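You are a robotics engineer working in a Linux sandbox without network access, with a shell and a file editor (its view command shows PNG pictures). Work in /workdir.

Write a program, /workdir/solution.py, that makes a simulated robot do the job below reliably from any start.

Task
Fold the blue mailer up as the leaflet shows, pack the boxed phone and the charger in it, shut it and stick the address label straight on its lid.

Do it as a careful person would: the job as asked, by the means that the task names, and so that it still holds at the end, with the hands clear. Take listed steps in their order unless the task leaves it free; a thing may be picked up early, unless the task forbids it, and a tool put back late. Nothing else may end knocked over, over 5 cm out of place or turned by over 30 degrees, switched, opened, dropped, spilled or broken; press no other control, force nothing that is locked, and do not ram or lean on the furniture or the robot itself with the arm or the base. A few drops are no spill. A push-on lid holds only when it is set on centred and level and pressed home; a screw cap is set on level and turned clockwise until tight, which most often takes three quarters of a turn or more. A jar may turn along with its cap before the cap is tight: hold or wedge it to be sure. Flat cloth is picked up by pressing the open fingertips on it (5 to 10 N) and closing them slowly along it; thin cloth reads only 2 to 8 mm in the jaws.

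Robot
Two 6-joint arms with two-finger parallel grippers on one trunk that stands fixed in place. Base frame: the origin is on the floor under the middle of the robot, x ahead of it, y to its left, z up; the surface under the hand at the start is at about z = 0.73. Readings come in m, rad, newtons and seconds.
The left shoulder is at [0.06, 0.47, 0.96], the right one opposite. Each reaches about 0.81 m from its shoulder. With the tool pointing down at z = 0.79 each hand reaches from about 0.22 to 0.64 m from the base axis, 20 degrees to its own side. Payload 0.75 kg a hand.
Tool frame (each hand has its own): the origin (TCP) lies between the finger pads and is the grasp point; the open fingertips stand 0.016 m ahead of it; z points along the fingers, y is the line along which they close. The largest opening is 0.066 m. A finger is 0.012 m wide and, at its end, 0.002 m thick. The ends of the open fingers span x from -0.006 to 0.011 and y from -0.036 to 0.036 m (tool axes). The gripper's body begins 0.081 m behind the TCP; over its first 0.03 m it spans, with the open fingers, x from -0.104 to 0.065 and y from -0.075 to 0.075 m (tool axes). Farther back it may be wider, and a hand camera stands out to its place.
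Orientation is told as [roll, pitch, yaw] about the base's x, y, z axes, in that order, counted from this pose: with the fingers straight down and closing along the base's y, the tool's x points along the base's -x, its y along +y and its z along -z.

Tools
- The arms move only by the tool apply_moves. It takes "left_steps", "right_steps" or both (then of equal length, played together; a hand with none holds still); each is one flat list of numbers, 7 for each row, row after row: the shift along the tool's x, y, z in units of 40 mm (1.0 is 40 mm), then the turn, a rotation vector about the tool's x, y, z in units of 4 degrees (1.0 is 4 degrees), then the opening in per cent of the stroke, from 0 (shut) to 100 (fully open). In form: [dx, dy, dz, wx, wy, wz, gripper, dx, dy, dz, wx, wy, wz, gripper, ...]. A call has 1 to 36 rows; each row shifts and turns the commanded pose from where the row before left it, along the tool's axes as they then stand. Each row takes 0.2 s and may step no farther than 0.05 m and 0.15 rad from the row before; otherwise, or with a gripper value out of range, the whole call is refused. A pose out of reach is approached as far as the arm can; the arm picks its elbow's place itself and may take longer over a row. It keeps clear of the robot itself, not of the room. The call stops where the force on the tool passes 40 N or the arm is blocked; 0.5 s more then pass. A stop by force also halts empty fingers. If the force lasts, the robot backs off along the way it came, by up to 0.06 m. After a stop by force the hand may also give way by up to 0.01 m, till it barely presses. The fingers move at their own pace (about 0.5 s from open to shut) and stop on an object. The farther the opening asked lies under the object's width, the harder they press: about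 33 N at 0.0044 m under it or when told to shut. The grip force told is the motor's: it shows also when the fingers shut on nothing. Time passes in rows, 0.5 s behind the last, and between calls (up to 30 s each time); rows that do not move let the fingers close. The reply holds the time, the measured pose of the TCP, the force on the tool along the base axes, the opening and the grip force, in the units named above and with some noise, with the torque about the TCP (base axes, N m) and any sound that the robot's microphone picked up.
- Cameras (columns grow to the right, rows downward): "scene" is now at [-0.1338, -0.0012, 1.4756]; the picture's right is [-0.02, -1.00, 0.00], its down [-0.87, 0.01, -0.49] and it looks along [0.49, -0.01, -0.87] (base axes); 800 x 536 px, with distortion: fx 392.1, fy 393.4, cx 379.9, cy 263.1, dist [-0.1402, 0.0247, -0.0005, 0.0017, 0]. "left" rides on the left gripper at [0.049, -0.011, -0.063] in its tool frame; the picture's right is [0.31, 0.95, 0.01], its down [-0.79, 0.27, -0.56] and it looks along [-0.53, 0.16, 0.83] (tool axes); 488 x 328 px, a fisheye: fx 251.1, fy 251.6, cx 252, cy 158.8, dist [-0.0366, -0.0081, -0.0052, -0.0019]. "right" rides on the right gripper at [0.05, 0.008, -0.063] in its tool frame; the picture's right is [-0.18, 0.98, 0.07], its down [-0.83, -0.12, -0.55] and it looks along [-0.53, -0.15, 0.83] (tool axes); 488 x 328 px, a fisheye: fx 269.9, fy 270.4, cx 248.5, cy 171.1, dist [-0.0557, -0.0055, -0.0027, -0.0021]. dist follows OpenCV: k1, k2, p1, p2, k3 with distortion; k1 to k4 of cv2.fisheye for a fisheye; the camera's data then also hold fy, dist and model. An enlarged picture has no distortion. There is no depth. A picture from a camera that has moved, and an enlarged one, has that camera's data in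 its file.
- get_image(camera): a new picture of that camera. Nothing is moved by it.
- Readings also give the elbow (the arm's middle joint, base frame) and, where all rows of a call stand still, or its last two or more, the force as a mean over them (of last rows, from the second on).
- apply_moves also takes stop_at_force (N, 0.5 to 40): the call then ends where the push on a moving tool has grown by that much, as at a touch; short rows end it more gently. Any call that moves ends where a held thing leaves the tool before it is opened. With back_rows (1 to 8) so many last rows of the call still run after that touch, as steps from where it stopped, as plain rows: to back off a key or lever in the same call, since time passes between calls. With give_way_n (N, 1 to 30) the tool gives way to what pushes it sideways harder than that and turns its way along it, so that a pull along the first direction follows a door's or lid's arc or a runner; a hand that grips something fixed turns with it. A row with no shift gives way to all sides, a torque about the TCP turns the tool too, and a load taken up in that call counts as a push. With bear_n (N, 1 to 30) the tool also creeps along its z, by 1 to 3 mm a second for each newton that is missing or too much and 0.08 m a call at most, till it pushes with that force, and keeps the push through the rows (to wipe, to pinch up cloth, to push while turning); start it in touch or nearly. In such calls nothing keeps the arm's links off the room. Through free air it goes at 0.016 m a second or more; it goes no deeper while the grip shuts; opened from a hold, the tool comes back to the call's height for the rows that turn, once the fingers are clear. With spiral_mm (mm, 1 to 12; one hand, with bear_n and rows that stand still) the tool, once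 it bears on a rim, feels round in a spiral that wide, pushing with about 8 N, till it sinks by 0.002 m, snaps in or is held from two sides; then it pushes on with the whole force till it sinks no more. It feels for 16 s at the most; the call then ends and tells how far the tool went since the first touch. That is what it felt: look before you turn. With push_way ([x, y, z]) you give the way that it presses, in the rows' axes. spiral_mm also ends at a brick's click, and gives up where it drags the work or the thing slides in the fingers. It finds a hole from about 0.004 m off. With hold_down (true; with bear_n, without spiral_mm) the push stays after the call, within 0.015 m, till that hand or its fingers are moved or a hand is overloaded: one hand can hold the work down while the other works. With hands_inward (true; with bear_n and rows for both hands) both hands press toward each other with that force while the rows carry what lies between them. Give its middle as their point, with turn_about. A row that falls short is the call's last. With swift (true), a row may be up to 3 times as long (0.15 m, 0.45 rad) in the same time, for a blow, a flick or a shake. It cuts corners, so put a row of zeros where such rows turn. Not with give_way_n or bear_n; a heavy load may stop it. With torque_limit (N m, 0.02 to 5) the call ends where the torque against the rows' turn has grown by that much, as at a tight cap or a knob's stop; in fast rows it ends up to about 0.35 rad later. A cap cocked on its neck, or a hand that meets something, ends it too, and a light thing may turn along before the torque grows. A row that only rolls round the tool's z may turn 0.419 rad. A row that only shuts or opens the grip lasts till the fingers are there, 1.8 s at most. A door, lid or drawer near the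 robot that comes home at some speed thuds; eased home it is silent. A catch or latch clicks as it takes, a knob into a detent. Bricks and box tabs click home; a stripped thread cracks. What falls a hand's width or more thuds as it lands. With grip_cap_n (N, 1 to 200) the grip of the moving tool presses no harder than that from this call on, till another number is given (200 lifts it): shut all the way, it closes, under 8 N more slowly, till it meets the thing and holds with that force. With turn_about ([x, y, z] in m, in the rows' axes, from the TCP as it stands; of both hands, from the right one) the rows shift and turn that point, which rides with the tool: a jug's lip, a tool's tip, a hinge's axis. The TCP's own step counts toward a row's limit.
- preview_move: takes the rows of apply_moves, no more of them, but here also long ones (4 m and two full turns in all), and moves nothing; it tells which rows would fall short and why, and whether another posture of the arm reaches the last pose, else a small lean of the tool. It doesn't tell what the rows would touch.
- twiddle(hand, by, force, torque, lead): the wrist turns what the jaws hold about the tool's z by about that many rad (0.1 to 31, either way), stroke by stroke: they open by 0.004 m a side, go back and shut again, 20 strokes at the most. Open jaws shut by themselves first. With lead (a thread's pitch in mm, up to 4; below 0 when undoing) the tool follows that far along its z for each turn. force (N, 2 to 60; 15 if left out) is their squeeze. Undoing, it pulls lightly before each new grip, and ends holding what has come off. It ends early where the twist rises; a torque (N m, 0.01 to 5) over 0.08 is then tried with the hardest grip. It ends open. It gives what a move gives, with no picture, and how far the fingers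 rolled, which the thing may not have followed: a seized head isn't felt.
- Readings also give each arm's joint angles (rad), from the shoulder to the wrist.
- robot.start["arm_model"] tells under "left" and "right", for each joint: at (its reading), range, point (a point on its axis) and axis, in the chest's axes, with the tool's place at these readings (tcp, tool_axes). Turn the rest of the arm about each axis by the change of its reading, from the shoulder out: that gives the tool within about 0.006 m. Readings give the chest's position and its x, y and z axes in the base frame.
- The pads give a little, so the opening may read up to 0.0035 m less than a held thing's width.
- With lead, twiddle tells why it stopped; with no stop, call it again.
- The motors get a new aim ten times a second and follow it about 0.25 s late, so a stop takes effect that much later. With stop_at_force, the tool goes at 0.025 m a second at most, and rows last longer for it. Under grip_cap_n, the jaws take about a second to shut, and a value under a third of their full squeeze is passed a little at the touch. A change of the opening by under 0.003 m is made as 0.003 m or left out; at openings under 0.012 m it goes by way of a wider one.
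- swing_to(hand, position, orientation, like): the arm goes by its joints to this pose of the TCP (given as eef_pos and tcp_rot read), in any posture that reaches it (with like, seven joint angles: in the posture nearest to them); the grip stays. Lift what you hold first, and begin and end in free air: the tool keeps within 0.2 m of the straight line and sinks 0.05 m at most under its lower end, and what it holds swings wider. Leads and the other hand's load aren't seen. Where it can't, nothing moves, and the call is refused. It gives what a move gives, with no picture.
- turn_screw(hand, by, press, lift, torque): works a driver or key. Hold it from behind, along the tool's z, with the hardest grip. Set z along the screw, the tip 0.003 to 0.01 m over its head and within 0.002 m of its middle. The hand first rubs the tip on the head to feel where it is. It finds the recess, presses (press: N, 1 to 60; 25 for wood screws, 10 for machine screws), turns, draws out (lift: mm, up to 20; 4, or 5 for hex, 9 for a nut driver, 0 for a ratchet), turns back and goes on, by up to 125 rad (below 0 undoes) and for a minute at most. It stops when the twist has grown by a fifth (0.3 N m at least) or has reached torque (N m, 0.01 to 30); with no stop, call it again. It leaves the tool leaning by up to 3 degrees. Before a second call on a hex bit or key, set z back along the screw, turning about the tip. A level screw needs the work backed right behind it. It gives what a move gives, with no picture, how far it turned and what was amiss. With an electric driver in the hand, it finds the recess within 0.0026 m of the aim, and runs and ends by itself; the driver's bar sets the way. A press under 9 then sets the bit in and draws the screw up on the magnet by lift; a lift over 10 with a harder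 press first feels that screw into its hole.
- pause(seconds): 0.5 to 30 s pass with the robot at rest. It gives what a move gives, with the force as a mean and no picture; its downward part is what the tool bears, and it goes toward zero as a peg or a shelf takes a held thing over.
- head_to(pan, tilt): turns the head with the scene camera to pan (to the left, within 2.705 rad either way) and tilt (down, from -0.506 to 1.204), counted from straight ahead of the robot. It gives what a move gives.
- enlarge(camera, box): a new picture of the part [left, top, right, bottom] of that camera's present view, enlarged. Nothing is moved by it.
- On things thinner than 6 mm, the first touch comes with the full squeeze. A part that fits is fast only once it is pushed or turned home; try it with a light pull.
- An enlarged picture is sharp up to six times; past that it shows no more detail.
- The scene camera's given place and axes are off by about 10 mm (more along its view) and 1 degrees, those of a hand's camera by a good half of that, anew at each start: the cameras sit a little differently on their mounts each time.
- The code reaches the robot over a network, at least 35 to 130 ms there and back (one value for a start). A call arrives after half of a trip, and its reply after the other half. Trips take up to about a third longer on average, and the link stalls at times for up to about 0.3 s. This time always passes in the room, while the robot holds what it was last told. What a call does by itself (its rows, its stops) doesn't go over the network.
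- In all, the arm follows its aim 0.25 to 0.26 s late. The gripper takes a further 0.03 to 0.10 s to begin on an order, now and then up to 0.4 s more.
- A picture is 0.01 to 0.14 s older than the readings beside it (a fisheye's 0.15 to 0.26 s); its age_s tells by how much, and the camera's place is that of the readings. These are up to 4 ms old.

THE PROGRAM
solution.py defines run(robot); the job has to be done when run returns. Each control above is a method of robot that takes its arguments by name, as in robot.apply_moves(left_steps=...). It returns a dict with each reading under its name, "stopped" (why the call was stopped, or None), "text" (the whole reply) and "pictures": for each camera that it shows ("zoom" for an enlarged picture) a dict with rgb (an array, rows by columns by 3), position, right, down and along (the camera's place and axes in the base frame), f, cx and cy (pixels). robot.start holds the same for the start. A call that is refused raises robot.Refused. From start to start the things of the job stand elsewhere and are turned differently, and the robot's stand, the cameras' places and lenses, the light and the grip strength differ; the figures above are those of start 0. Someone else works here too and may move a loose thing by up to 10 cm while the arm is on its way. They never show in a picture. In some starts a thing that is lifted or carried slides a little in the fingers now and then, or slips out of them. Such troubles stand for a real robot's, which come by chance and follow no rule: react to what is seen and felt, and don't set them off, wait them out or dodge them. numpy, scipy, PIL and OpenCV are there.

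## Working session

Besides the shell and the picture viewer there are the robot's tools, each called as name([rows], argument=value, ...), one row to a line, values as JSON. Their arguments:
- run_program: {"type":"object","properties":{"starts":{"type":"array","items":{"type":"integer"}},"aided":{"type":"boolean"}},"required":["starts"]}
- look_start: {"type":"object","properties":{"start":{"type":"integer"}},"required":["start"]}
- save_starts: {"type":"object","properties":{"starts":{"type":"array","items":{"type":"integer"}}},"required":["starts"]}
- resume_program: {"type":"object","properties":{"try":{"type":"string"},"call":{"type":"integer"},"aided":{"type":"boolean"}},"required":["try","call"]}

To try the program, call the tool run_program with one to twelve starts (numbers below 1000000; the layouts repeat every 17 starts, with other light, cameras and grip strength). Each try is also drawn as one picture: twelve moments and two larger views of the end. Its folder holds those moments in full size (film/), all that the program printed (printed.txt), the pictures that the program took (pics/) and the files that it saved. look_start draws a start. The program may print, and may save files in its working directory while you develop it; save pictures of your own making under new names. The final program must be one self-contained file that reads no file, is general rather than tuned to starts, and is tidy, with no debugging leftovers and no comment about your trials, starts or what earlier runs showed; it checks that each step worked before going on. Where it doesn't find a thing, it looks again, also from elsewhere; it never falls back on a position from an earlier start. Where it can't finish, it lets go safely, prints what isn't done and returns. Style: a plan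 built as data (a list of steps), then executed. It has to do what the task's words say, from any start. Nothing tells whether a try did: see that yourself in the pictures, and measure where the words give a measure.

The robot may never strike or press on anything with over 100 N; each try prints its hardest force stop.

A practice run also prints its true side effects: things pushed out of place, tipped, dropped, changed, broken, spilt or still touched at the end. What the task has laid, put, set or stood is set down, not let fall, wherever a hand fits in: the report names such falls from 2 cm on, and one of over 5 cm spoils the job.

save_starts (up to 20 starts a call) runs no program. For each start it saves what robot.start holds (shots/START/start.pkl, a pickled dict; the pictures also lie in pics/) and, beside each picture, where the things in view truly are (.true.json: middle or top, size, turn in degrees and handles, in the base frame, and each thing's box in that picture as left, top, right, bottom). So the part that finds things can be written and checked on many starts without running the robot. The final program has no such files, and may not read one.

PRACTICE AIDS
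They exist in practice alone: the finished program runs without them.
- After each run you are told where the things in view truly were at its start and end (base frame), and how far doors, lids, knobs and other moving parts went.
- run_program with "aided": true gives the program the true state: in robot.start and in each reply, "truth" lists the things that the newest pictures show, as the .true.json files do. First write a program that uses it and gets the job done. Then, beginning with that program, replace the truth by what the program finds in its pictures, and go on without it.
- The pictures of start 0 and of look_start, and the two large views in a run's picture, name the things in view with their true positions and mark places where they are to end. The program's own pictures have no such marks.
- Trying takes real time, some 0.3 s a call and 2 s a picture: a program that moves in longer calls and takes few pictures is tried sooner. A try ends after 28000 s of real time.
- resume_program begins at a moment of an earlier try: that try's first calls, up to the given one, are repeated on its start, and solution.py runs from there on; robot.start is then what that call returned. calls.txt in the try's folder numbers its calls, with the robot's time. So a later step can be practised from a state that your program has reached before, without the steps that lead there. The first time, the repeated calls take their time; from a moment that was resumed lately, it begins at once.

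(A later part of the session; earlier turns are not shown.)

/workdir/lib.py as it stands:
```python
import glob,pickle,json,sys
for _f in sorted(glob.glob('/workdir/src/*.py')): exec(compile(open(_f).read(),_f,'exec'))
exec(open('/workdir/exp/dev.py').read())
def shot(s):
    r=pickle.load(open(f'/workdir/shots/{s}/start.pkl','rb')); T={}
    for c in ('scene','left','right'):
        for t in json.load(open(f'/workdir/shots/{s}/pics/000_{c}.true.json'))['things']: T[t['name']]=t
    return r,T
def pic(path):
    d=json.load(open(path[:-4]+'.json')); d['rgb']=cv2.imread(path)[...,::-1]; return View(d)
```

```bash
cd /workdir && cat dry.py
```

```text
"""offline kinematic dry run of the whole plan on a saved start: python3 dry.py START [v]"""
exec(open('/workdir/lib.py').read()); exec(open('/workdir/exp/truth.py').read())
import itertools, functools
from scipy.spatial import ConvexHull
def dense(P):
    H=ConvexHull(P); E={tuple(sorted(e)) for s in H.simplices for e in itertools.combinations(s,2)}
    return np.vstack([P]+[P[a]+(P[b]-P[a])*np.linspace(0,1,2+int(np.linalg.norm(P[b]-P[a])/0.006))[1:-1,None] for a,b in E]),np.unique(np.round(H.equations,6),axis=0),P.mean(0),np.linalg.norm(P-P.mean(0),axis=1).max()
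@functools.lru_cache(None)
def parts(o,h): return dict(zip('f1 f2 root1 root2 rail cam d405 motor'.split(),map(dense,hand_parts(h,o/1000))))
PAN={n:dense(slab(n,{}).reshape(-1,3)) for n in PANELS}
def gap(A,TA,B,TB):
    X=inv(TB)@TA
    if np.linalg.norm(apply(X,A[2])-B[2])>A[3]+B[3]+.012: return 99
    a=(apply(X,A[0])@B[1][:,:3].T+B[1][:,3]).max(1).min(); b=(apply(inv(X),B[0])@A[1][:,:3].T+A[1][:,3]).max(1).min()
    return min(a,b)*1000
def clear(job,st,h):
    out={}
    def put(k,g,what):
        if k not in out or g<out[k][0]: out[k]=(g,what)
    T,o=st[h]; o2=OTHER[h]; PP={m:job.box@panel_pose(m,job.angles) for m in PAN} if V else {}
    for n,P in parts(round(o*1000),h).items():
        W=apply(T,P[0]); put('plat',1000*PLATFORM.clearance(W).min(),h[0]+n)
        for k,b in job.things.items(): put(k,1000*(feeder_of(b) if k==LABEL else b).clearance(W).min(),h[0]+n)
        if not V: continue
        if n[0]!='f': put('table',(W[:,2].min()-job.box[2,3])*1000,h[0]+n)
        for m,Q in parts(round(st[o2][1]*1000),o2).items(): put('hands',gap(P,T,Q,st[o2][0]),h[0]+n+'/'+m)
        for m,Q in PAN.items():
            if n[0]=='f' and m=='floor': continue
            put('fing' if n[0]=='f' else 'body',gap(P,T,Q,PP[m]),h[0]+n+'/'+m)
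    return out
class Dry:
    Refused=KeyError
    def __init__(s,k): s.n=0; s.start,s.truth=shot(k); s.fresh={}
ROWS=[]; _cf=Arm.command_for
def cf(self,goal):
    r=_cf(self,goal); ROWS.append((self.hand,self.q.copy(),{h:(a.goal.T,a.opening if goal.opening is None or a is not self else goal.opening) for h,a in job.body.arms.items() if a.goal})); return r
Arm.command_for=cf
def call(self,name,**k):
    self.robot.n+=1; r=dict(self.reply); r['stopped']=None
    r['t']+=k.get('seconds',0)+0.7+0.2*len(k.get('left_steps',k.get('right_steps',[])))/7
    for h,a in self.arms.items():
        if a.q is None: continue
        T=forward(h,a.q)[0]; r[h+'_eef_pos']=T[:3,3]; r[h+'_tcp_rot']=Rotation.from_matrix(T[:3,:3]@DOWN).as_euler('xyz'); r[h+'_joint angles']=np.insert(a.q,2,0); r[h+'_grip_width']=max(a.opening,0.002)
    self.reply=r; return r
Body.call=call; _mv=Body.move
def mv(self,paths,*a,**k):
    ROWS.clear(); r=_mv(self,paths,*a,**k); best={}
    for h,q,st in ROWS[::-3]:
        for key,v in clear(job,st,h).items():
            if key not in best or v[0]<best[key][0]: best[key]=v
    Q=np.array([q for _,q,_ in ROWS]); f=sys._getframe(1)
    while f.f_code.co_name in('go','play','mv2'): f=f.f_back
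    w=' '.join('%s %.0f(%s)'%(k,*v) for k,v in best.items() if v[0]<(3 if k=='fing' else 8 if V else 4) and not(f.f_code.co_name in('pick','slide','peel') and k in job.things) and not (k=='fing' and globals()['STEP']<0.016))
    if Q[:,4].min()<0.28: w+=' q5 %.2f'%Q[:,4].min()
    if Q[:,2].min()<0.5: w+=' q3 %.2f'%Q[:,2].min()
    if abs(Q[:,3::2]).max()>2.95: w+=' q46 %.2f'%abs(Q[:,3::2]).max()
    if Q[:,4].max()>2.05: w+=' q5 %.2f'%Q[:,4].max()
    key=(f.f_code.co_name,re.sub(r'[-0-9.]+(?=[( ]|$)','',w))
    if w and (V or key not in SEEN): SEEN.add(key); print('  %s<%s:%d %s'%(f.f_code.co_name,f.f_back.f_code.co_name,f.f_lineno,'+'.join(h[0] for h in paths)),w)
def mv2(self,paths,step,**k): globals()['STEP']=step; mv(self,paths,step,**k)
Body.move=mv2
DONE=set(); SEEN=set(); import warnings; warnings.simplefilter('ignore')
Job.see=lambda *a:None; Job.close_in=lambda s,h,n,ap:(s.go(h,*ap(s.things[n])),s.things[n])[1]; Job.clutter=lambda s:CLUT(s); Job.gripped=Rehearsal.gripped; Job.straightened=lambda s,f,a:(DONE.add(LABEL),f)[1]; Job.locate=lambda *a:None
Job.slipped=lambda s,n,l:(DONE.add(n),s.things.pop(n),0)[2]; Job.shows=lambda s,n,*a:n in DONE and Block(np.eye(4),0)
_sl=Job.slide
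def sl(s,n,g): print(' slide',n,ints(s.things[n].T[:2,3]*1000),'->',ints(g[:2]*1000)); _sl(s,n,g); s.things[n].T[:3,3]=g
Job.slide=sl; _wp=Job.work_pose
def wp(s,r,b,*a):
    g=_wp(s,r,b,*a)
    if sys._getframe(1).f_code.co_name=='make_room' and g is not b: print(' pose',CUR[:22],ints([*g[:2,3]*1000,np.degrees(yaw_of(g))]),'|',' '.join('%s%.0f'%(n,m) for n,m in zip('back label feed plat Lq2: Lq3: Lq5: Lq6: Rq2: Rq3: Rq5: Rq6:'.split(),r.margins(g,[BACKDROP,s.things[LABEL],feeder_of(s.things[LABEL])])) if m<14))
    return g
Job.work_pose=wp
V='v' in sys.argv; IMS=[]
def CLUT(s):
    r=s.body.robot.start; v=View(r['pictures']['scene']); v.rgb=cv2.resize(v.rgb,None,fx=2.5,fy=2.5,interpolation=cv2.INTER_CUBIC); v.f*=2.5; v.c=(v.c+.5)*2.5-.5; v.size=np.array(v.rgb.shape[1::-1])
    v.camera='scene'; v.told=v.T; e=match_blank(v,s.box)
    if e: v.T=v.T@twist(least_squares(lambda x:np.r_[edge_errors(v,inv(s.box)@v.T@twist(x),e),x/0.003],np.zeros(6),x_scale=.01).x)
    v.hidden=cover(v,[p for h in HANDS for p in arm_parts(h,read_pose(r,h),.066)]); s.zoom=lambda *a:v; s.v=v
    for n in (PHONE,CHARGER): t=s.things[n]; s.things[n]=_rec(v,n,flat_pose(*t.T[:2,3],s.box[2,3],yaw_of(t.T)),(.04,.04),9,.5) or t
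    c=Looker.clutter(s)
    for p in v.project(c): cv2.circle(v.rgb,tuple(np.int32(p)),3,(255,0,0),-1)
    return c
for k in [int(a) for a in sys.argv[1:] if a not in 'vc']:
    robot=Dry(k); job=Job(Body(robot)); DONE.clear(); SEEN.clear(); m=robot.truth['blue mailer']; t0=time.time()
    job.box=flat_pose(*m['centre'][:2],m['foot_top_z'][0],np.radians(m['yaw']+90)); print('START',k,m['centre'],m['yaw']+90)
    for n,d in ((PHONE,dict(centre=[.45,.38],yaw=0,size=[.132,.056,.017])),(CHARGER,dict(centre=[.3,.42],yaw=0,size=[.056,.04,.017]))): robot.truth.setdefault(n,d)
    job.things={n:true_thing(job,n) for n in (PHONE,CHARGER,LABEL)}
    for h in HANDS: job.body.swing(h,job.aside(h).T)
    try:
        job.clear_table()
        for n in (PHONE,CHARGER): [cv2.circle(job.v.rgb,tuple(np.int32(p)),2,(0,200,0),-1) for p in job.v.project(job.things[n].points())]
        IMS.append(sample(job.v.rgb,job.v.project(np.stack(np.meshgrid(np.arange(.72,.18,-.002),np.arange(.62,0,-.002),job.box[2,3],indexing='ij'),-1)[:,:,0])))
        for s,rest in STEPS*('c' not in sys.argv):
            CUR=s.name
            if V: print(s.name,round(job.body.reply['t']))
            job.carry_out(s,rest)
    except Trouble as e: print("TROUBLE",e,[(f.name,f.lineno) for f in traceback.extract_tb(e.__traceback__)][1:4])
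    print(' t',round(job.body.reply['t']),'cpu',round(time.time()-t0))

while len(IMS)%6: IMS.append(IMS[0]*0)
cv2.imwrite('/workdir/pics/dry%s.png'%sys.argv[1],np.vstack([np.hstack(IMS[i:i+6]) for i in range(0,len(IMS),6)])[...,::-1])
```

```bash
cd /workdir && sed -i 's/^Job.slipped=lambda s,n,l:(DONE.add(n),s.things.pop(n),0)\[2\]/Job.slipped=lambda s,l:0; Job.pick=lambda s,n:(Packer.pick(s,n),DONE.add(n),s.things.pop(n))[0]/' dry.py && (timeout 500 python3 dry.py 0 v 2>&1 | awk '/lift the edge of the front/{p=1} /fold the front wall up/{p=0} /roll and lock the right/{p=1} /crease the left/{p=0} /pack the boxed/{p=1} /fold the right wing/{p=0} p || /Error|TROUBLE|^ t/' | cut -c1-170)
```

```text
lift the edge of the front wall 131
 pose lift the edge of the f 379 30 3 | 
  move_mailer<make_room:199 l+r body -12(rrail/right wing)
  move_mailer<make_room:201 l+r fing -1(rf1/right outer)
  prise<prise_front:226 l fing -1(lf1/front)
  let_go<prise_front:51 r fing 2(rf2/right outer)
roll and lock the right side wall 629
  roll_side<carry_out:401 r body 5(rroot1/front)
  roll_side<carry_out:403 r body 3(rroot1/right top)
  roll_side<carry_out:407 r body 4(rroot1/right top)
  roll_side<carry_out:407 r body 5(rroot1/front)
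  roll_side<carry_out:407 r body 5(rroot1/front)
  release<roll_side:57 r body 6(rroot1/right top)
pack the boxed phone 763
pack the charger 801
fold the tuck flap 831
 pose fold the tuck flap 356 51 0 | Rq5:13
  hold_side<move_mailer:109 r fing -5(rf2/right outer)
  hold_flap<fold_flap:161 l fing -4(lf2/flap)
  bend<fold_flap:170 l body -2(lroot1/left wing)
  bend<fold_flap:170 l body -1(lroot1/left wing)
 t 1080 cpu 45
```

run_program(starts=[1,2,3,4,6,7,8,9,11,12,14,16], aided=true)

```text
start 1: the program ran to its end; ended at 474 s after 190 calls; force stops 1, the hardest at 40 N; side effects: none; picture: runs/071_start1/film.png
truly, at the start (base frame, m): blue mailer middle [0.324, -0.037, 0.734], turned -94.0 degrees; boxed phone middle [0.395, 0.352, 0.741], turned -53.0 degrees; blue mailer inside top [0.328, -0.037, 0.736], turned -94.0 degrees; charger middle [0.27, 0.309, 0.742], turned -124.0 degrees; address label middle [0.507, -0.308, 0.808], turned -49.0 degrees; blue mailer front wall middle [0.244, -0.031, 0.734], turned to 0.0 degrees (shut 90.0, open 0.0); blue mailer right front ear middle [0.238, -0.144, 0.734], turned to -0.0 degrees (shut 90.0, open 0.0); blue mailer right outer wall middle [0.317, -0.159, 0.734], turned to -0.0 degrees (shut 90.0, open 0.0); blue mailer back wall middle [0.405, -0.042, 0.734], turned to -0.0 degrees (shut 90.0, open 0.0); blue mailer right wall top middle [0.314, -0.192, 0.734], turned to -0.0 degrees (shut 90.0, open 0.0); blue mailer left front ear middle [0.252, 0.081, 0.734], turned to -0.0 degrees (shut 90.0, open 0.0); blue mailer right back ear middle [0.397, -0.154, 0.734], turned to 0.0 degrees (shut 90.0, open 0.0); blue mailer left wall top middle [0.334, 0.119, 0.734], turned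 to -0.0 degrees (shut 90.0, open 0.0); blue mailer left inner wall middle [0.336, 0.151, 0.734], turned to -0.0 degrees (shut 90.0, open 0.0); blue mailer left outer wall middle [0.332, 0.086, 0.734], turned to -0.0 degrees (shut 90.0, open 0.0); blue mailer right inner wall middle [0.312, -0.224, 0.734], turned to -0.0 degrees (shut 90.0, open 0.0)
truly, at the end (base frame, m): blue mailer middle [0.329, 0.009, 0.735], turned -90.0 degrees; boxed phone middle [0.496, 0.378, 0.741], turned -52.0 degrees; blue mailer inside top [0.333, 0.009, 0.736], turned -90.0 degrees; charger middle [0.289, 0.344, 0.742], turned -125.0 degrees; address label middle [0.507, -0.308, 0.808], turned -49.0 degrees; blue mailer right inner wall middle [0.33, -0.178, 0.741], turned to 0.9 degrees (shut 90.0, open 0.0); blue mailer left inner wall middle [0.329, 0.197, 0.735], turned to -0.1 degrees (shut 90.0, open 0.0); blue mailer right wall top middle [0.33, -0.146, 0.738], turned to 0.8 degrees (shut 90.0, open 0.0); blue mailer left wall top middle [0.329, 0.165, 0.735], turned to 0.2 degrees (shut 90.0, open 0.0); blue mailer left outer wall middle [0.329, 0.132, 0.735], turned to 0.0 degrees (shut 90.0, open 0.0); blue mailer right outer wall middle [0.33, -0.114, 0.736], turned to 3.3 degrees (shut 90.0, open 0.0); blue mailer left front ear middle [0.25, 0.121, 0.74], turned to 0.4 degrees (shut 90.0, open 0.0); blue mailer right front ear middle [0.251, -0.103, 0.741], turned to 1.1 degrees (shut 90.0, open 0.0); blue mailer left back ear middle [0.406, 0.122, 0.747], turned to -0.1 degrees (shut 90.0, open 0.0); blue mailer right back ear middle [0.406, -0.103, 0.748], turned to 3.7 degrees (shut 90.0, open 0.0); blue mailer left lid wing middle [0.478, 0.113, 0.783], turned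 to 2.8 degrees (shut 90.0, open 0.0)
truly, parts that move: blue mailer front wall turns from 90 (shut) to 0 (open) degrees: 0 at the start, 0 to 36.6 on the way, 11.9 at the end; blue mailer right front ear turns from 90 (shut) to 0 (open) degrees: -0 at the start, -0 to 11 on the way, 1.1 at the end; blue mailer right outer wall turns from 90 (shut) to 0 (open) degrees: -0 at the start, -0 to 18.9 on the way, 3.3 at the end; blue mailer back wall turns from 90 (shut) to 0 (open) degrees: -0 at the start, -0 to 110.1 on the way, 26.5 at the end; blue mailer right wall top turns from 90 (shut) to 0 (open) degrees: -0 at the start, -0 to 4.3 on the way, 0.8 at the end; blue mailer left front ear turns from 90 (shut) to 0 (open) degrees: -0 at the start, -0 to 0.6 on the way, 0.4 at the end; blue mailer right back ear turns from 90 (shut) to 0 (open) degrees: 0 at the start, 0 to 17.1 on the way, 3.7 at the end; blue mailer left wall top turns from 90 (shut) to 0 (open) degrees: -0 at the start, -0.6 to 0.3 on the way, 0.2 at the end

start 2: the program ran to its end; ended at 106 s after 69 calls; force stops 0; side effects: none; picture: runs/071_start2/film.png
truly, at the start (base frame, m): blue mailer middle [0.351, -0.075, 0.733], turned -105.0 degrees; boxed phone middle [0.492, 0.336, 0.74], turned -8.0 degrees; blue mailer inside top [0.354, -0.076, 0.735], turned -105.0 degrees; charger middle [0.286, 0.322, 0.741], turned -132.0 degrees; address label middle [0.458, -0.342, 0.807], turned -114.0 degrees; blue mailer right outer wall middle [0.318, -0.194, 0.733], turned to -0.0 degrees (shut 90.0, open 0.0); blue mailer front wall middle [0.273, -0.054, 0.733], turned to 0.0 degrees (shut 90.0, open 0.0); blue mailer right front ear middle [0.244, -0.163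, 0.733], turned to -0.0 degrees (shut 90.0, open 0.0); blue mailer back wall middle [0.429, -0.096, 0.733], turned to -0.0 degrees (shut 90.0, open 0.0); blue mailer right back ear middle [0.398, -0.204, 0.733], turned to 0.0 degrees (shut 90.0, open 0.0); blue mailer right wall top middle [0.31, -0.225, 0.733], turned to -0.0 degrees (shut 90.0, open 0.0); blue mailer right inner wall middle [0.301, -0.256, 0.733], turned to -0.0 degrees (shut 90.0, open 0.0); blue mailer left inner wall middle [0.4, 0.106, 0.733], turned to -0.0 degrees (shut 90.0, open 0.0); blue mailer right lid wing middle [0.478, -0.217, 0.733], turned to 0.0 degrees (shut 90.0, open 0.0); blue mailer lid middle [0.505, -0.117, 0.733], turned to -0.0 degrees (shut 90.0, open 0.0); blue mailer left outer wall middle [0.383, 0.044, 0.733], turned to -0.0 degrees (shut 90.0, open 0.0)
truly, at the end (base frame, m): blue mailer middle [0.351, -0.075, 0.733], turned -105.0 degrees; boxed phone middle [0.511, 0.351, 0.74], turned -8.0 degrees; blue mailer inside top [0.354, -0.076, 0.735], turned -105.0 degrees; charger middle [0.291, 0.342, 0.741], turned -132.0 degrees; address label middle [0.458, -0.342, 0.807], turned -114.0 degrees; blue mailer left inner wall middle [0.4, 0.106, 0.733], turned to -0.0 degrees (shut 90.0, open 0.0); blue mailer right inner wall middle [0.301, -0.256, 0.733], turned to -0.0 degrees (shut 90.0, open 0.0); blue mailer left wall top middle [0.392, 0.075, 0.733], turned to -0.0 degrees (shut 90.0, open 0.0); blue mailer right wall top middle [0.31, -0.225, 0.733], turned to -0.0 degrees (shut 90.0, open 0.0); blue mailer left outer wall middle [0.383, 0.044, 0.733], turned to -0.0 degrees (shut 90.0, open 0.0); blue mailer right outer wall middle [0.318, -0.194, 0.733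], turned to -0.0 degrees (shut 90.0, open 0.0); blue mailer left front ear middle [0.303, 0.054, 0.733], turned to -0.0 degrees (shut 90.0, open 0.0); blue mailer right front ear middle [0.244, -0.163, 0.733], turned to -0.0 degrees (shut 90.0, open 0.0); blue mailer right back ear middle [0.398, -0.204, 0.733], turned to 0.0 degrees (shut 90.0, open 0.0); blue mailer left back ear middle [0.457, 0.013, 0.733], turned to 0.0 degrees (shut 90.0, open 0.0); blue mailer right lid wing middle [0.478, -0.217, 0.733], turned to 0.0 degrees (shut 90.0, open 0.0)
truly, parts that move: blue mailer right outer wall turns from 90 (shut) to 0 (open) degrees: -0 at the start, -0 to -0 on the way, -0 at the end; blue mailer front wall turns from 90 (shut) to 0 (open) degrees: 0 at the start, 0 to 0 on the way, 0 at the end; blue mailer right front ear turns from 90 (shut) to 0 (open) degrees: -0 at the start, -0 to -0 on the way, -0 at the end; blue mailer back wall turns from 90 (shut) to 0 (open) degrees: -0 at the start, -0 to -0 on the way, -0 at the end; blue mailer right back ear turns from 90 (shut) to 0 (open) degrees: 0 at the start, 0 to 0 on the way, 0 at the end; blue mailer right wall top turns from 90 (shut) to 0 (open) degrees: -0 at the start, -0 to -0 on the way, -0 at the end; blue mailer right inner wall turns from 90 (shut) to 0 (open) degrees: -0 at the start, -0 to -0 on the way, -0 at the end; blue mailer left inner wall turns from 90 (shut) to 0 (open) degrees: -0 at the start, -0 to -0 on the way, -0 at the end

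start 3: the program ran to its end; ended at 1196 s after 435 calls; force stops 0; side effects: none; picture: runs/071_start3/film.png
truly, at the start (base frame, m): blue mailer middle [0.335, 0.025, 0.737], turned -100.0 degrees; boxed phone middle [0.576, 0.292, 0.744], turned 131.0 degrees; blue mailer inside top [0.339, 0.024, 0.738], turned -100.0 degrees; charger middle [0.388, 0.339, 0.744], turned 124.0 degrees; address label middle [0.278, -0.305, 0.811], turned -94.0 degrees; blue mailer right outer wall middle [0.313, -0.096, 0.737], turned to -0.0 degrees (shut 90.0, open 0.0); blue mailer right front ear middle [0.237, -0.072, 0.737], turned to -0.0 degrees (shut 90.0, open 0.0); blue mailer right wall top middle [0.308, -0.128, 0.737], turned to -0.0 degrees (shut 90.0, open 0.0); blue mailer left inner wall middle [0.368, 0.21, 0.737], turned to -0.0 degrees (shut 90.0, open 0.0); blue mailer right inner wall middle [0.302, -0.16, 0.737], turned to -0.0 degrees (shut 90.0, open 0.0); blue mailer left wall top middle [0.362, 0.179, 0.737], turned to -0.0 degrees (shut 90.0, open 0.0); blue mailer right back ear middle [0.393, -0.1, 0.737], turned to 0.0 degrees (shut 90.0, open 0.0); blue mailer front wall middle [0.255, 0.039, 0.737], turned to 0.0 degrees (shut 90.0, open 0.0); blue mailer left outer wall middle [0.356, 0.146, 0.737], turned to -0.0 degrees (shut 90.0, open 0.0); blue mailer left front ear middle [0.276, 0.15, 0.737], turned to -0.0 degrees (shut 90.0, open 0.0); blue mailer back wall middle [0.415, 0.011, 0.737], turned to -0.0 degrees (shut 90.0, open 0.0)
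truly, at the end (base frame, m): blue mailer middle [0.358, 0.045, 0.737], turned -91.0 degrees; charger middle [0.358, 0.046, 0.764], turned 89.0 degrees; address label middle [0.359, 0.024, 0.795], turned -90.0 degrees; blue mailer left wall top middle [0.359, 0.135, 0.796], turned to 92.5 degrees (shut 90.0, open 0.0); blue mailer right wall top middle [0.357, -0.045, 0.796], turned to 91.3 degrees (shut 90.0, open 0.0); blue mailer left outer wall middle [0.359, 0.139, 0.767], turned to 89.5 degrees (shut 90.0, open 0.0); blue mailer right outer wall middle [0.357, -0.048, 0.767], turned to 89.5 degrees (shut 90.0, open 0.0); label feeder middle [0.323, -0.308, 0.773], turned -94.0 degrees; blue mailer left front ear middle [0.33, 0.136, 0.765], turned to 89.4 degrees (shut 90.0, open 0.0); blue mailer right front ear middle [0.328, -0.045, 0.765], turned to 89.4 degrees (shut 90.0, open 0.0); blue mailer left inner wall middle [0.359, 0.132, 0.767], turned to 86.7 degrees (shut 90.0, open 0.0); blue mailer right inner wall middle [0.357, -0.041, 0.767], turned to 88.0 degrees (shut 90.0, open 0.0); blue mailer right lid wing middle [0.358, -0.037, 0.772], turned to 90.2 degrees (shut 90.0, open 0.0); blue mailer left lid wing middle [0.36, 0.126, 0.772], turned to 92.2 degrees (shut 90.0, open 0.0); blue mailer lid middle [0.359, 0.045, 0.794], turned to 91.4 degrees (shut 90.0, open 0.0); blue mailer tuck flap middle [0.309, 0.046, 0.765], turned to 88.1 degrees (shut 90.0, open 0.0)
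truly, parts that move: blue mailer right outer wall turns from 90 (shut) to 0 (open) degrees: -0 at the start, -0.2 to 90.4 on the way, 89.5 at the end; blue mailer right front ear turns from 90 (shut) to 0 (open) degrees: -0 at the start, -17.3 to 170.6 on the way, 89.4 at the end; blue mailer right wall top turns from 90 (shut) to 0 (open) degrees: -0 at the start, -0 to 94.4 on the way, 91.3 at the end; blue mailer left inner wall turns from 90 (shut) to 0 (open) degrees: -0 at the start, -0 to 110.4 on the way, 86.7 at the end; blue mailer right inner wall turns from 90 (shut) to 0 (open) degrees: -0 at the start, -0 to 110.6 on the way, 88 at the end; blue mailer left wall top turns from 90 (shut) to 0 (open) degrees: -0 at the start, -0 to 99.5 on the way, 92.5 at the end; blue mailer right back ear turns from 90 (shut) to 0 (open) degrees: 0 at the start, -1.3 to 163.8 on the way, 89.5 at the end; blue mailer front wall turns from 90 (shut) to 0 (open) degrees: 0 at the start, 0 to 142.5 on the way, 89.3 at the end

start 4: the program ran to its end; ended at 1237 s after 445 calls; force stops 1, the hardest at 40 N; side effects: none; picture: runs/071_start4/film.png
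truly, at the start (base frame, m): blue mailer middle [0.355, -0.042, 0.727], turned -88.0 degrees; boxed phone middle [0.532, 0.398, 0.734], turned 56.0 degrees; blue mailer inside top [0.359, -0.042, 0.728], turned -88.0 degrees; charger middle [0.443, 0.217, 0.734], turned -104.0 degrees; address label middle [0.49, -0.326, 0.801], turned -93.0 degrees; blue mailer right outer wall middle [0.36, -0.165, 0.727], turned to -0.0 degrees (shut 90.0, open 0.0); blue mailer right wall top middle [0.362, -0.198, 0.727], turned to -0.0 degrees (shut 90.0, open 0.0); blue mailer right back ear middle [0.439, -0.151, 0.727], turned to 0.0 degrees (shut 90.0, open 0.0); blue mailer right inner wall middle [0.363, -0.23, 0.727], turned to -0.0 degrees (shut 90.0, open 0.0); blue mailer right front ear middle [0.28, -0.158, 0.727], turned to -0.0 degrees (shut 90.0, open 0.0); blue mailer back wall middle [0.436, -0.039, 0.727], turned to -0.0 degrees (shut 90.0, open 0.0); blue mailer right lid wing middle [0.52, -0.139, 0.727], turned to 0.0 degrees (shut 90.0, open 0.0); blue mailer left inner wall middle [0.348, 0.146, 0.727], turned to -0.0 degrees (shut 90.0, open 0.0); blue mailer front wall middle [0.275, -0.045, 0.727], turned to 0.0 degrees (shut 90.0, open 0.0); blue mailer left wall top middle [0.349, 0.114, 0.727], turned to -0.0 degrees (shut 90.0, open 0.0); blue mailer lid middle [0.516, -0.036, 0.727], turned to -0.0 degrees (shut 90.0, open 0.0)
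truly, at the end (base frame, m): blue mailer middle [0.35, 0.066, 0.727], turned -92.0 degrees; charger middle [0.351, 0.071, 0.754], turned -91.0 degrees; address label middle [0.351, 0.049, 0.786], turned -91.0 degrees; blue mailer right wall top middle [0.348, -0.024, 0.786], turned to 91.3 degrees (shut 90.0, open 0.0); blue mailer left wall top middle [0.353, 0.156, 0.786], turned to 84.2 degrees (shut 90.0, open 0.0); blue mailer right outer wall middle [0.348, -0.027, 0.757], turned to 89.5 degrees (shut 90.0, open 0.0); blue mailer right front ear middle [0.318, -0.023, 0.755], turned to 89.4 degrees (shut 90.0, open 0.0); blue mailer left outer wall middle [0.353, 0.159, 0.757], turned to 89.6 degrees (shut 90.0, open 0.0); blue mailer right inner wall middle [0.348, -0.02, 0.757], turned to 88.0 degrees (shut 90.0, open 0.0); blue mailer right lid wing middle [0.349, -0.015, 0.763], turned to 93.0 degrees (shut 90.0, open 0.0); blue mailer left front ear middle [0.324, 0.157, 0.755], turned to 89.4 degrees (shut 90.0, open 0.0); blue mailer left inner wall middle [0.353, 0.152, 0.758], turned to 95.1 degrees (shut 90.0, open 0.0); blue mailer left lid wing middle [0.354, 0.148, 0.763], turned to 91.1 degrees (shut 90.0, open 0.0); blue mailer lid middle [0.351, 0.066, 0.784], turned to 91.2 degrees (shut 90.0, open 0.0); blue mailer tuck flap middle [0.301, 0.067, 0.756], turned to 88.4 degrees (shut 90.0, open 0.0); blue mailer front wall middle [0.298, 0.068, 0.756], turned to 89.3 degrees (shut 90.0, open 0.0)
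truly, parts that move: blue mailer right outer wall turns from 90 (shut) to 0 (open) degrees: -0 at the start, -0.3 to 90.5 on the way, 89.5 at the end; blue mailer right wall top turns from 90 (shut) to 0 (open) degrees: -0 at the start, -0 to 94.1 on the way, 91.3 at the end; blue mailer right back ear turns from 90 (shut) to 0 (open) degrees: 0 at the start, -1.3 to 164.5 on the way, 89.5 at the end; blue mailer right inner wall turns from 90 (shut) to 0 (open) degrees: -0 at the start, -0 to 110.5 on the way, 88 at the end; blue mailer right front ear turns from 90 (shut) to 0 (open) degrees: -0 at the start, -16.6 to 168.2 on the way, 89.4 at the end; blue mailer back wall turns from 90 (shut) to 0 (open) degrees: -0 at the start, -0 to 111.2 on the way, 91.1 at the end; blue mailer right lid wing turns from 90 (shut) to 0 (open) degrees: 0 at the start, -1 to 160.9 on the way, 93 at the end; blue mailer left inner wall turns from 90 (shut) to 0 (open) degrees: -0 at the start, -0 to 110.8 on the way, 95.1 at the end

start 6: the program ran to its end; ended at 332 s after 137 calls; force stops 0; side effects: none; picture: runs/071_start6/film.png
truly, at the start (base frame, m): blue mailer middle [0.334, -0.061, 0.733], turned -82.0 degrees; boxed phone middle [0.45, 0.225, 0.74], turned 155.0 degrees; blue mailer inside top [0.338, -0.061, 0.735], turned -82.0 degrees; charger middle [0.332, 0.326, 0.74], turned 97.0 degrees; address label middle [0.45, -0.358, 0.807], turned -115.0 degrees; blue mailer right back ear middle [0.429, -0.161, 0.733], turned to 0.0 degrees (shut 90.0, open 0.0); blue mailer right outer wall middle [0.352, -0.183, 0.733], turned to -0.0 degrees (shut 90.0, open 0.0); blue mailer back wall middle [0.414, -0.049, 0.733], turned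 to -0.0 degrees (shut 90.0, open 0.0); blue mailer right wall top middle [0.357, -0.215, 0.733], turned to -0.0 degrees (shut 90.0, open 0.0); blue mailer right lid wing middle [0.508, -0.14, 0.733], turned to 0.0 degrees (shut 90.0, open 0.0); blue mailer right inner wall middle [0.362, -0.247, 0.733], turned to -0.0 degrees (shut 90.0, open 0.0); blue mailer lid middle [0.493, -0.038, 0.733], turned to -0.0 degrees (shut 90.0, open 0.0); blue mailer right front ear middle [0.272, -0.184, 0.733], turned to -0.0 degrees (shut 90.0, open 0.0); blue mailer front wall middle [0.254, -0.073, 0.733], turned to 0.0 degrees (shut 90.0, open 0.0); blue mailer left back ear middle [0.396, 0.062, 0.733], turned to 0.0 degrees (shut 90.0, open 0.0); blue mailer tuck flap middle [0.568, -0.027, 0.733], turned to -0.0 degrees (shut 90.0, open 0.0)
truly, at the end (base frame, m): blue mailer middle [0.374, 0.011, 0.762], turned -91.0 degrees; boxed phone middle [0.495, 0.221, 0.74], turned 146.0 degrees; blue mailer inside top [0.378, 0.011, 0.761], turned -91.0 degrees; charger middle [0.479, 0.341, 0.74], turned 97.0 degrees; address label middle [0.45, -0.358, 0.807], turned -115.0 degrees; grey lead middle [0.351, 0.435, 0.734]; label feeder middle [0.49, -0.377, 0.769], turned -115.0 degrees; black lead middle [0.359, 0.609, 0.734]; blue mailer left inner wall middle [0.376, 0.199, 0.762], turned to 0.1 degrees (shut 90.0, open 0.0); wide grey plug middle [0.463, 0.511, 0.736], turned -86.0 degrees; small grey plug middle [0.485, 0.39, 0.736], turned -73.0 degrees; small black plug middle [0.47, 0.544, 0.736], turned -121.0 degrees; blue mailer left front ear middle [0.344, 0.124, 0.815], turned to -0.4 degrees (shut 90.0, open 0.0); blue mailer right inner wall middle [0.372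, -0.176, 0.762], turned to 0.1 degrees (shut 90.0, open 0.0); blue mailer left wall top middle [0.375, 0.167, 0.762], turned to 0.2 degrees (shut 90.0, open 0.0); blue mailer right front ear middle [0.342, -0.101, 0.815], turned to -0.4 degrees (shut 90.0, open 0.0)
truly, parts that move: blue mailer right back ear turns from 90 (shut) to 0 (open) degrees: 0 at the start, 0 to 2.9 on the way, 0.1 at the end; blue mailer right outer wall turns from 90 (shut) to 0 (open) degrees: -0 at the start, -0 to 4.6 on the way, 0 at the end; blue mailer back wall turns from 90 (shut) to 0 (open) degrees: -0 at the start, -0 to 109.5 on the way, 33 at the end; blue mailer right wall top turns from 90 (shut) to 0 (open) degrees: -0 at the start, -0 to 0.4 on the way, 0.4 at the end; blue mailer right lid wing turns from 90 (shut) to 0 (open) degrees: 0 at the start, 0 to 0 on the way, 0 at the end; blue mailer right inner wall turns from 90 (shut) to 0 (open) degrees: -0 at the start, -0 to 0.1 on the way, 0.1 at the end; blue mailer lid turns from 90 (shut) to 0 (open) degrees: -0 at the start, -0.7 to 11.9 on the way, -0.7 at the end; blue mailer right front ear turns from 90 (shut) to 0 (open) degrees: -0 at the start, -13.6 to 3.3 on the way, -0.4 at the end

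start 7: the program ran to its end; ended at 1183 s after 432 calls; force stops 0; side effects: none; picture: runs/071_start7/film.png
truly, at the start (base frame, m): blue mailer middle [0.326, -0.028, 0.729], turned -94.0 degrees; boxed phone middle [0.386, 0.406, 0.736], turned -134.0 degrees; blue mailer inside top [0.33, -0.028, 0.73], turned -94.0 degrees; charger middle [0.543, 0.123, 0.736], turned 65.0 degrees; address label middle [0.442, -0.308, 0.803], turned -83.0 degrees; blue mailer left inner wall middle [0.338, 0.16, 0.729], turned to -0.0 degrees (shut 90.0, open 0.0); blue mailer left wall top middle [0.336, 0.128, 0.729], turned to -0.0 degrees (shut 90.0, open 0.0); blue mailer right outer wall middle [0.319, -0.15, 0.729], turned to -0.0 degrees (shut 90.0, open 0.0); blue mailer left outer wall middle [0.334, 0.095, 0.729], turned to -0.0 degrees (shut 90.0, open 0.0); blue mailer right wall top middle [0.317, -0.183, 0.729], turned to -0.0 degrees (shut 90.0, open 0.0); blue mailer right back ear middle [0.399, -0.145, 0.729], turned to 0.0 degrees (shut 90.0, open 0.0); blue mailer right front ear middle [0.24, -0.135, 0.729], turned to -0.0 degrees (shut 90.0, open 0.0); blue mailer left front ear middle [0.254, 0.09, 0.729], turned to -0.0 degrees (shut 90.0, open 0.0); blue mailer right inner wall middle [0.315, -0.215, 0.729], turned to -0.0 degrees (shut 90.0, open 0.0); blue mailer back wall middle [0.407, -0.033, 0.729], turned to -0.0 degrees (shut 90.0, open 0.0); blue mailer left back ear middle [0.413, 0.08, 0.729], turned to 0.0 degrees (shut 90.0, open 0.0)
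truly, at the end (base frame, m): blue mailer middle [0.324, 0.075, 0.729], turned -137.0 degrees; boxed phone middle [0.325, 0.075, 0.739], turned 43.0 degrees; blue mailer inside top [0.326, 0.072, 0.73], turned -137.0 degrees; charger middle [0.328, 0.075, 0.756], turned 42.0 degrees; address label middle [0.442, -0.308, 0.803], turned -83.0 degrees; blue mailer right lid wing middle [0.276, 0.005, 0.832], turned to 87.4 degrees (shut 90.0, open 0.0); blue mailer left lid wing middle [0.395, 0.118, 0.832], turned to 89.6 degrees (shut 90.0, open 0.0); blue mailer right wall top middle [0.258, 0.013, 0.788], turned to 92.8 degrees (shut 90.0, open 0.0); blue mailer left wall top middle [0.389, 0.137, 0.788], turned to 85.9 degrees (shut 90.0, open 0.0); blue mailer right outer wall middle [0.256, 0.01, 0.759], turned to 89.5 degrees (shut 90.0, open 0.0); blue mailer right front ear middle [0.238, 0.034, 0.757], turned to 89.4 degrees (shut 90.0, open 0.0); blue mailer right inner wall middle [0.261, 0.015, 0.759], turned to 86.5 degrees (shut 90.0, open 0.0); blue mailer left outer wall middle [0.391, 0.139, 0.759], turned to 89.5 degrees (shut 90.0, open 0.0); blue mailer left front ear middle [0.369, 0.158, 0.757], turned to 89.4 degrees (shut 90.0, open 0.0); blue mailer left inner wall middle [0.386, 0.134, 0.76], turned to 93.3 degrees (shut 90.0, open 0.0); blue mailer left back ear middle [0.408, 0.116, 0.756], turned to 89.5 degrees (shut 90.0, open 0.0)
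truly, parts that move: blue mailer left inner wall turns from 90 (shut) to 0 (open) degrees: -0 at the start, -0 to 110.6 on the way, 93.3 at the end; blue mailer left wall top turns from 90 (shut) to 0 (open) degrees: -0 at the start, -0 to 99.4 on the way, 85.9 at the end; blue mailer right outer wall turns from 90 (shut) to 0 (open) degrees: -0 at the start, -0 to 90.4 on the way, 89.5 at the end; blue mailer left outer wall turns from 90 (shut) to 0 (open) degrees: -0 at the start, -0.1 to 90.4 on the way, 89.5 at the end; blue mailer right wall top turns from 90 (shut) to 0 (open) degrees: -0 at the start, -0 to 94.6 on the way, 92.8 at the end; blue mailer right back ear turns from 90 (shut) to 0 (open) degrees: 0 at the start, -1.2 to 164.6 on the way, 89.5 at the end; blue mailer right front ear turns from 90 (shut) to 0 (open) degrees: -0 at the start, -14 to 168.3 on the way, 89.4 at the end; blue mailer left front ear turns from 90 (shut) to 0 (open) degrees: -0 at the start, -14 to 168.3 on the way, 89.4 at the end

start 8: the program ran to its end; ended at 1196 s after 445 calls; force stops 0; side effects: post label is still touched; picture: runs/071_start8/film.png
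truly, at the start (base frame, m): blue mailer middle [0.338, 0.002, 0.728], turned -83.0 degrees; boxed phone middle [0.522, 0.42, 0.735], turned -39.0 degrees; blue mailer inside top [0.342, 0.002, 0.73], turned -83.0 degrees; charger middle [0.52, 0.267, 0.736], turned -76.0 degrees; address label middle [0.505, -0.302, 0.802], turned -90.0 degrees; blue mailer left inner wall middle [0.315, 0.188, 0.728], turned to -0.0 degrees (shut 90.0, open 0.0); blue mailer left wall top middle [0.319, 0.156, 0.728], turned to -0.0 degrees (shut 90.0, open 0.0); blue mailer left outer wall middle [0.323, 0.124, 0.728], turned to -0.0 degrees (shut 90.0, open 0.0); blue mailer left back ear middle [0.403, 0.123, 0.728], turned to 0.0 degrees (shut 90.0, open 0.0); blue mailer left lid wing middle [0.484, 0.124, 0.728], turned to 0.0 degrees (shut 90.0, open 0.0); blue mailer left front ear middle [0.245, 0.103, 0.728], turned to -0.0 degrees (shut 90.0, open 0.0); blue mailer back wall middle [0.418, 0.012, 0.728], turned to -0.0 degrees (shut 90.0, open 0.0); blue mailer right front ear middle [0.273, -0.12, 0.728], turned to -0.0 degrees (shut 90.0, open 0.0); blue mailer front wall middle [0.258, -0.008, 0.728], turned to 0.0 degrees (shut 90.0, open 0.0); blue mailer right outer wall middle [0.353, -0.12, 0.728], turned to -0.0 degrees (shut 90.0, open 0.0); blue mailer lid middle [0.497, 0.021, 0.728], turned to -0.0 degrees (shut 90.0, open 0.0)
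truly, at the end (base frame, m): blue mailer middle [0.357, 0.055, 0.728], turned -91.0 degrees; charger middle [0.358, 0.06, 0.756], turned -90.0 degrees; address label middle [0.331, -0.161, 0.823], turned -18.0 degrees; blue mailer left wall top middle [0.358, 0.145, 0.788], turned to 88.4 degrees (shut 90.0, open 0.0); blue mailer right wall top middle [0.356, -0.035, 0.787], turned to 91.7 degrees (shut 90.0, open 0.0); blue mailer right outer wall middle [0.356, -0.038, 0.758], turned to 89.5 degrees (shut 90.0, open 0.0); blue mailer left outer wall middle [0.358, 0.149, 0.758], turned to 89.5 degrees (shut 90.0, open 0.0); blue mailer right front ear middle [0.327, -0.035, 0.757], turned to 89.5 degrees (shut 90.0, open 0.0); blue mailer left front ear middle [0.328, 0.146, 0.757], turned to 89.4 degrees (shut 90.0, open 0.0); blue mailer left inner wall middle [0.358, 0.142, 0.759], turned to 90.9 degrees (shut 90.0, open 0.0); blue mailer left lid wing middle [0.359, 0.138, 0.764], turned to 89.0 degrees (shut 90.0, open 0.0); blue mailer right inner wall middle [0.356, -0.031, 0.759], turned to 87.6 degrees (shut 90.0, open 0.0); blue mailer right lid wing middle [0.357, -0.027, 0.764], turned to 90.7 degrees (shut 90.0, open 0.0); blue mailer lid middle [0.357, 0.055, 0.785], turned to 91.4 degrees (shut 90.0, open 0.0); blue mailer tuck flap middle [0.308, 0.056, 0.757], turned to 88.1 degrees (shut 90.0, open 0.0); blue mailer front wall middle [0.305, 0.056, 0.758], turned to 89.3 degrees (shut 90.0, open 0.0)
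truly, parts that move: blue mailer left inner wall turns from 90 (shut) to 0 (open) degrees: -0 at the start, -0 to 110.7 on the way, 90.9 at the end; blue mailer left wall top turns from 90 (shut) to 0 (open) degrees: -0 at the start, -0 to 99.6 on the way, 88.4 at the end; blue mailer left outer wall turns from 90 (shut) to 0 (open) degrees: -0 at the start, -0.1 to 90.4 on the way, 89.5 at the end; blue mailer left back ear turns from 90 (shut) to 0 (open) degrees: 0 at the start, -6.7 to 164.5 on the way, 89.5 at the end; blue mailer left lid wing turns from 90 (shut) to 0 (open) degrees: 0 at the start, -16.4 to 153.4 on the way, 89 at the end; blue mailer left front ear turns from 90 (shut) to 0 (open) degrees: -0 at the start, -14.7 to 165.2 on the way, 89.4 at the end; blue mailer back wall turns from 90 (shut) to 0 (open) degrees: -0 at the start, -0 to 109.3 on the way, 91.1 at the end; blue mailer right front ear turns from 90 (shut) to 0 (open) degrees: -0 at the start, -14.7 to 168.7 on the way, 89.5 at the end

start 9: the program ran to its end; ended at 327 s after 142 calls; force stops 0; side effects: none; picture: runs/071_start9/film.png
truly, at the start (base frame, m): blue mailer middle [0.308, 0.054, 0.722], turned -89.0 degrees; boxed phone middle [0.594, 0.256, 0.729], turned 140.0 degrees; blue mailer inside top [0.312, 0.054, 0.723], turned -89.0 degrees; charger middle [0.467, 0.295, 0.729], turned -113.0 degrees; address label middle [0.512, -0.209, 0.796], turned -77.0 degrees; blue mailer left inner wall middle [0.304, 0.241, 0.722], turned to -0.0 degrees (shut 90.0, open 0.0); blue mailer left wall top middle [0.305, 0.209, 0.722], turned to -0.0 degrees (shut 90.0, open 0.0); blue mailer left outer wall middle [0.306, 0.177, 0.722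], turned to -0.0 degrees (shut 90.0, open 0.0); blue mailer left back ear middle [0.385, 0.168, 0.722], turned to 0.0 degrees (shut 90.0, open 0.0); blue mailer right outer wall middle [0.311, -0.069, 0.722], turned to -0.0 degrees (shut 90.0, open 0.0); blue mailer right wall top middle [0.312, -0.102, 0.722], turned to -0.0 degrees (shut 90.0, open 0.0); blue mailer right front ear middle [0.231, -0.061, 0.722], turned to -0.0 degrees (shut 90.0, open 0.0); blue mailer right inner wall middle [0.313, -0.134, 0.722], turned to -0.0 degrees (shut 90.0, open 0.0); blue mailer left front ear middle [0.226, 0.164, 0.722], turned to -0.0 degrees (shut 90.0, open 0.0); blue mailer right back ear middle [0.39, -0.057, 0.722], turned to 0.0 degrees (shut 90.0, open 0.0); blue mailer left lid wing middle [0.467, 0.161, 0.722], turned to 0.0 degrees (shut 90.0, open 0.0)
truly, at the end (base frame, m): blue mailer middle [0.369, 0.033, 0.749], turned -93.0 degrees; boxed phone middle [0.575, 0.256, 0.729], turned 140.0 degrees; charger middle [0.502, 0.397, 0.729], turned -113.0 degrees; address label middle [0.512, -0.209, 0.796], turned -77.0 degrees; grey lead middle [0.343, 0.576, 0.722]; blue mailer left inner wall middle [0.379, 0.22, 0.749], turned to 0.1 degrees (shut 90.0, open 0.0); blue mailer left front ear middle [0.342, 0.147, 0.801], turned to -0.6 degrees (shut 90.0, open 0.0); blue mailer left wall top middle [0.377, 0.188, 0.749], turned to 0.2 degrees (shut 90.0, open 0.0); black lead middle [0.332, 0.66, 0.722]; small grey plug middle [0.467, 0.571, 0.724], turned -90.0 degrees; blue mailer left outer wall middle [0.375, 0.156, 0.749], turned to 0.0 degrees (shut 90.0, open 0.0); blue mailer right inner wall middle [0.36, -0.155, 0.749], turned to 0.1 degrees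 (shut 90.0, open 0.0); blue mailer right wall top middle [0.362, -0.123, 0.749], turned to 0.4 degrees (shut 90.0, open 0.0); blue mailer right front ear middle [0.331, -0.078, 0.801], turned to -0.6 degrees (shut 90.0, open 0.0); blue mailer right outer wall middle [0.363, -0.09, 0.749], turned to 0.0 degrees (shut 90.0, open 0.0); blue mailer left back ear middle [0.447, 0.141, 0.722], turned to -0.2 degrees (shut 90.0, open 0.0)
truly, parts that move: blue mailer left inner wall turns from 90 (shut) to 0 (open) degrees: -0 at the start, -0 to 0.2 on the way, 0.1 at the end; blue mailer left wall top turns from 90 (shut) to 0 (open) degrees: -0 at the start, -0 to 0.2 on the way, 0.2 at the end; blue mailer left outer wall turns from 90 (shut) to 0 (open) degrees: -0 at the start, -0 to 1.6 on the way, 0 at the end; blue mailer left back ear turns from 90 (shut) to 0 (open) degrees: 0 at the start, -0.2 to 0.1 on the way, -0.2 at the end; blue mailer right outer wall turns from 90 (shut) to 0 (open) degrees: -0 at the start, -0 to 4.7 on the way, 0 at the end; blue mailer right wall top turns from 90 (shut) to 0 (open) degrees: -0 at the start, -0 to 0.4 on the way, 0.4 at the end; blue mailer right front ear turns from 90 (shut) to 0 (open) degrees: -0 at the start, -13.6 to 3.5 on the way, -0.6 at the end; blue mailer right inner wall turns from 90 (shut) to 0 (open) degrees: -0 at the start, -0 to 0.1 on the way, 0.1 at the end

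start 11: the program ran to its end; ended at 1222 s after 445 calls; force stops 0; side effects: none; picture: runs/071_start11/film.png
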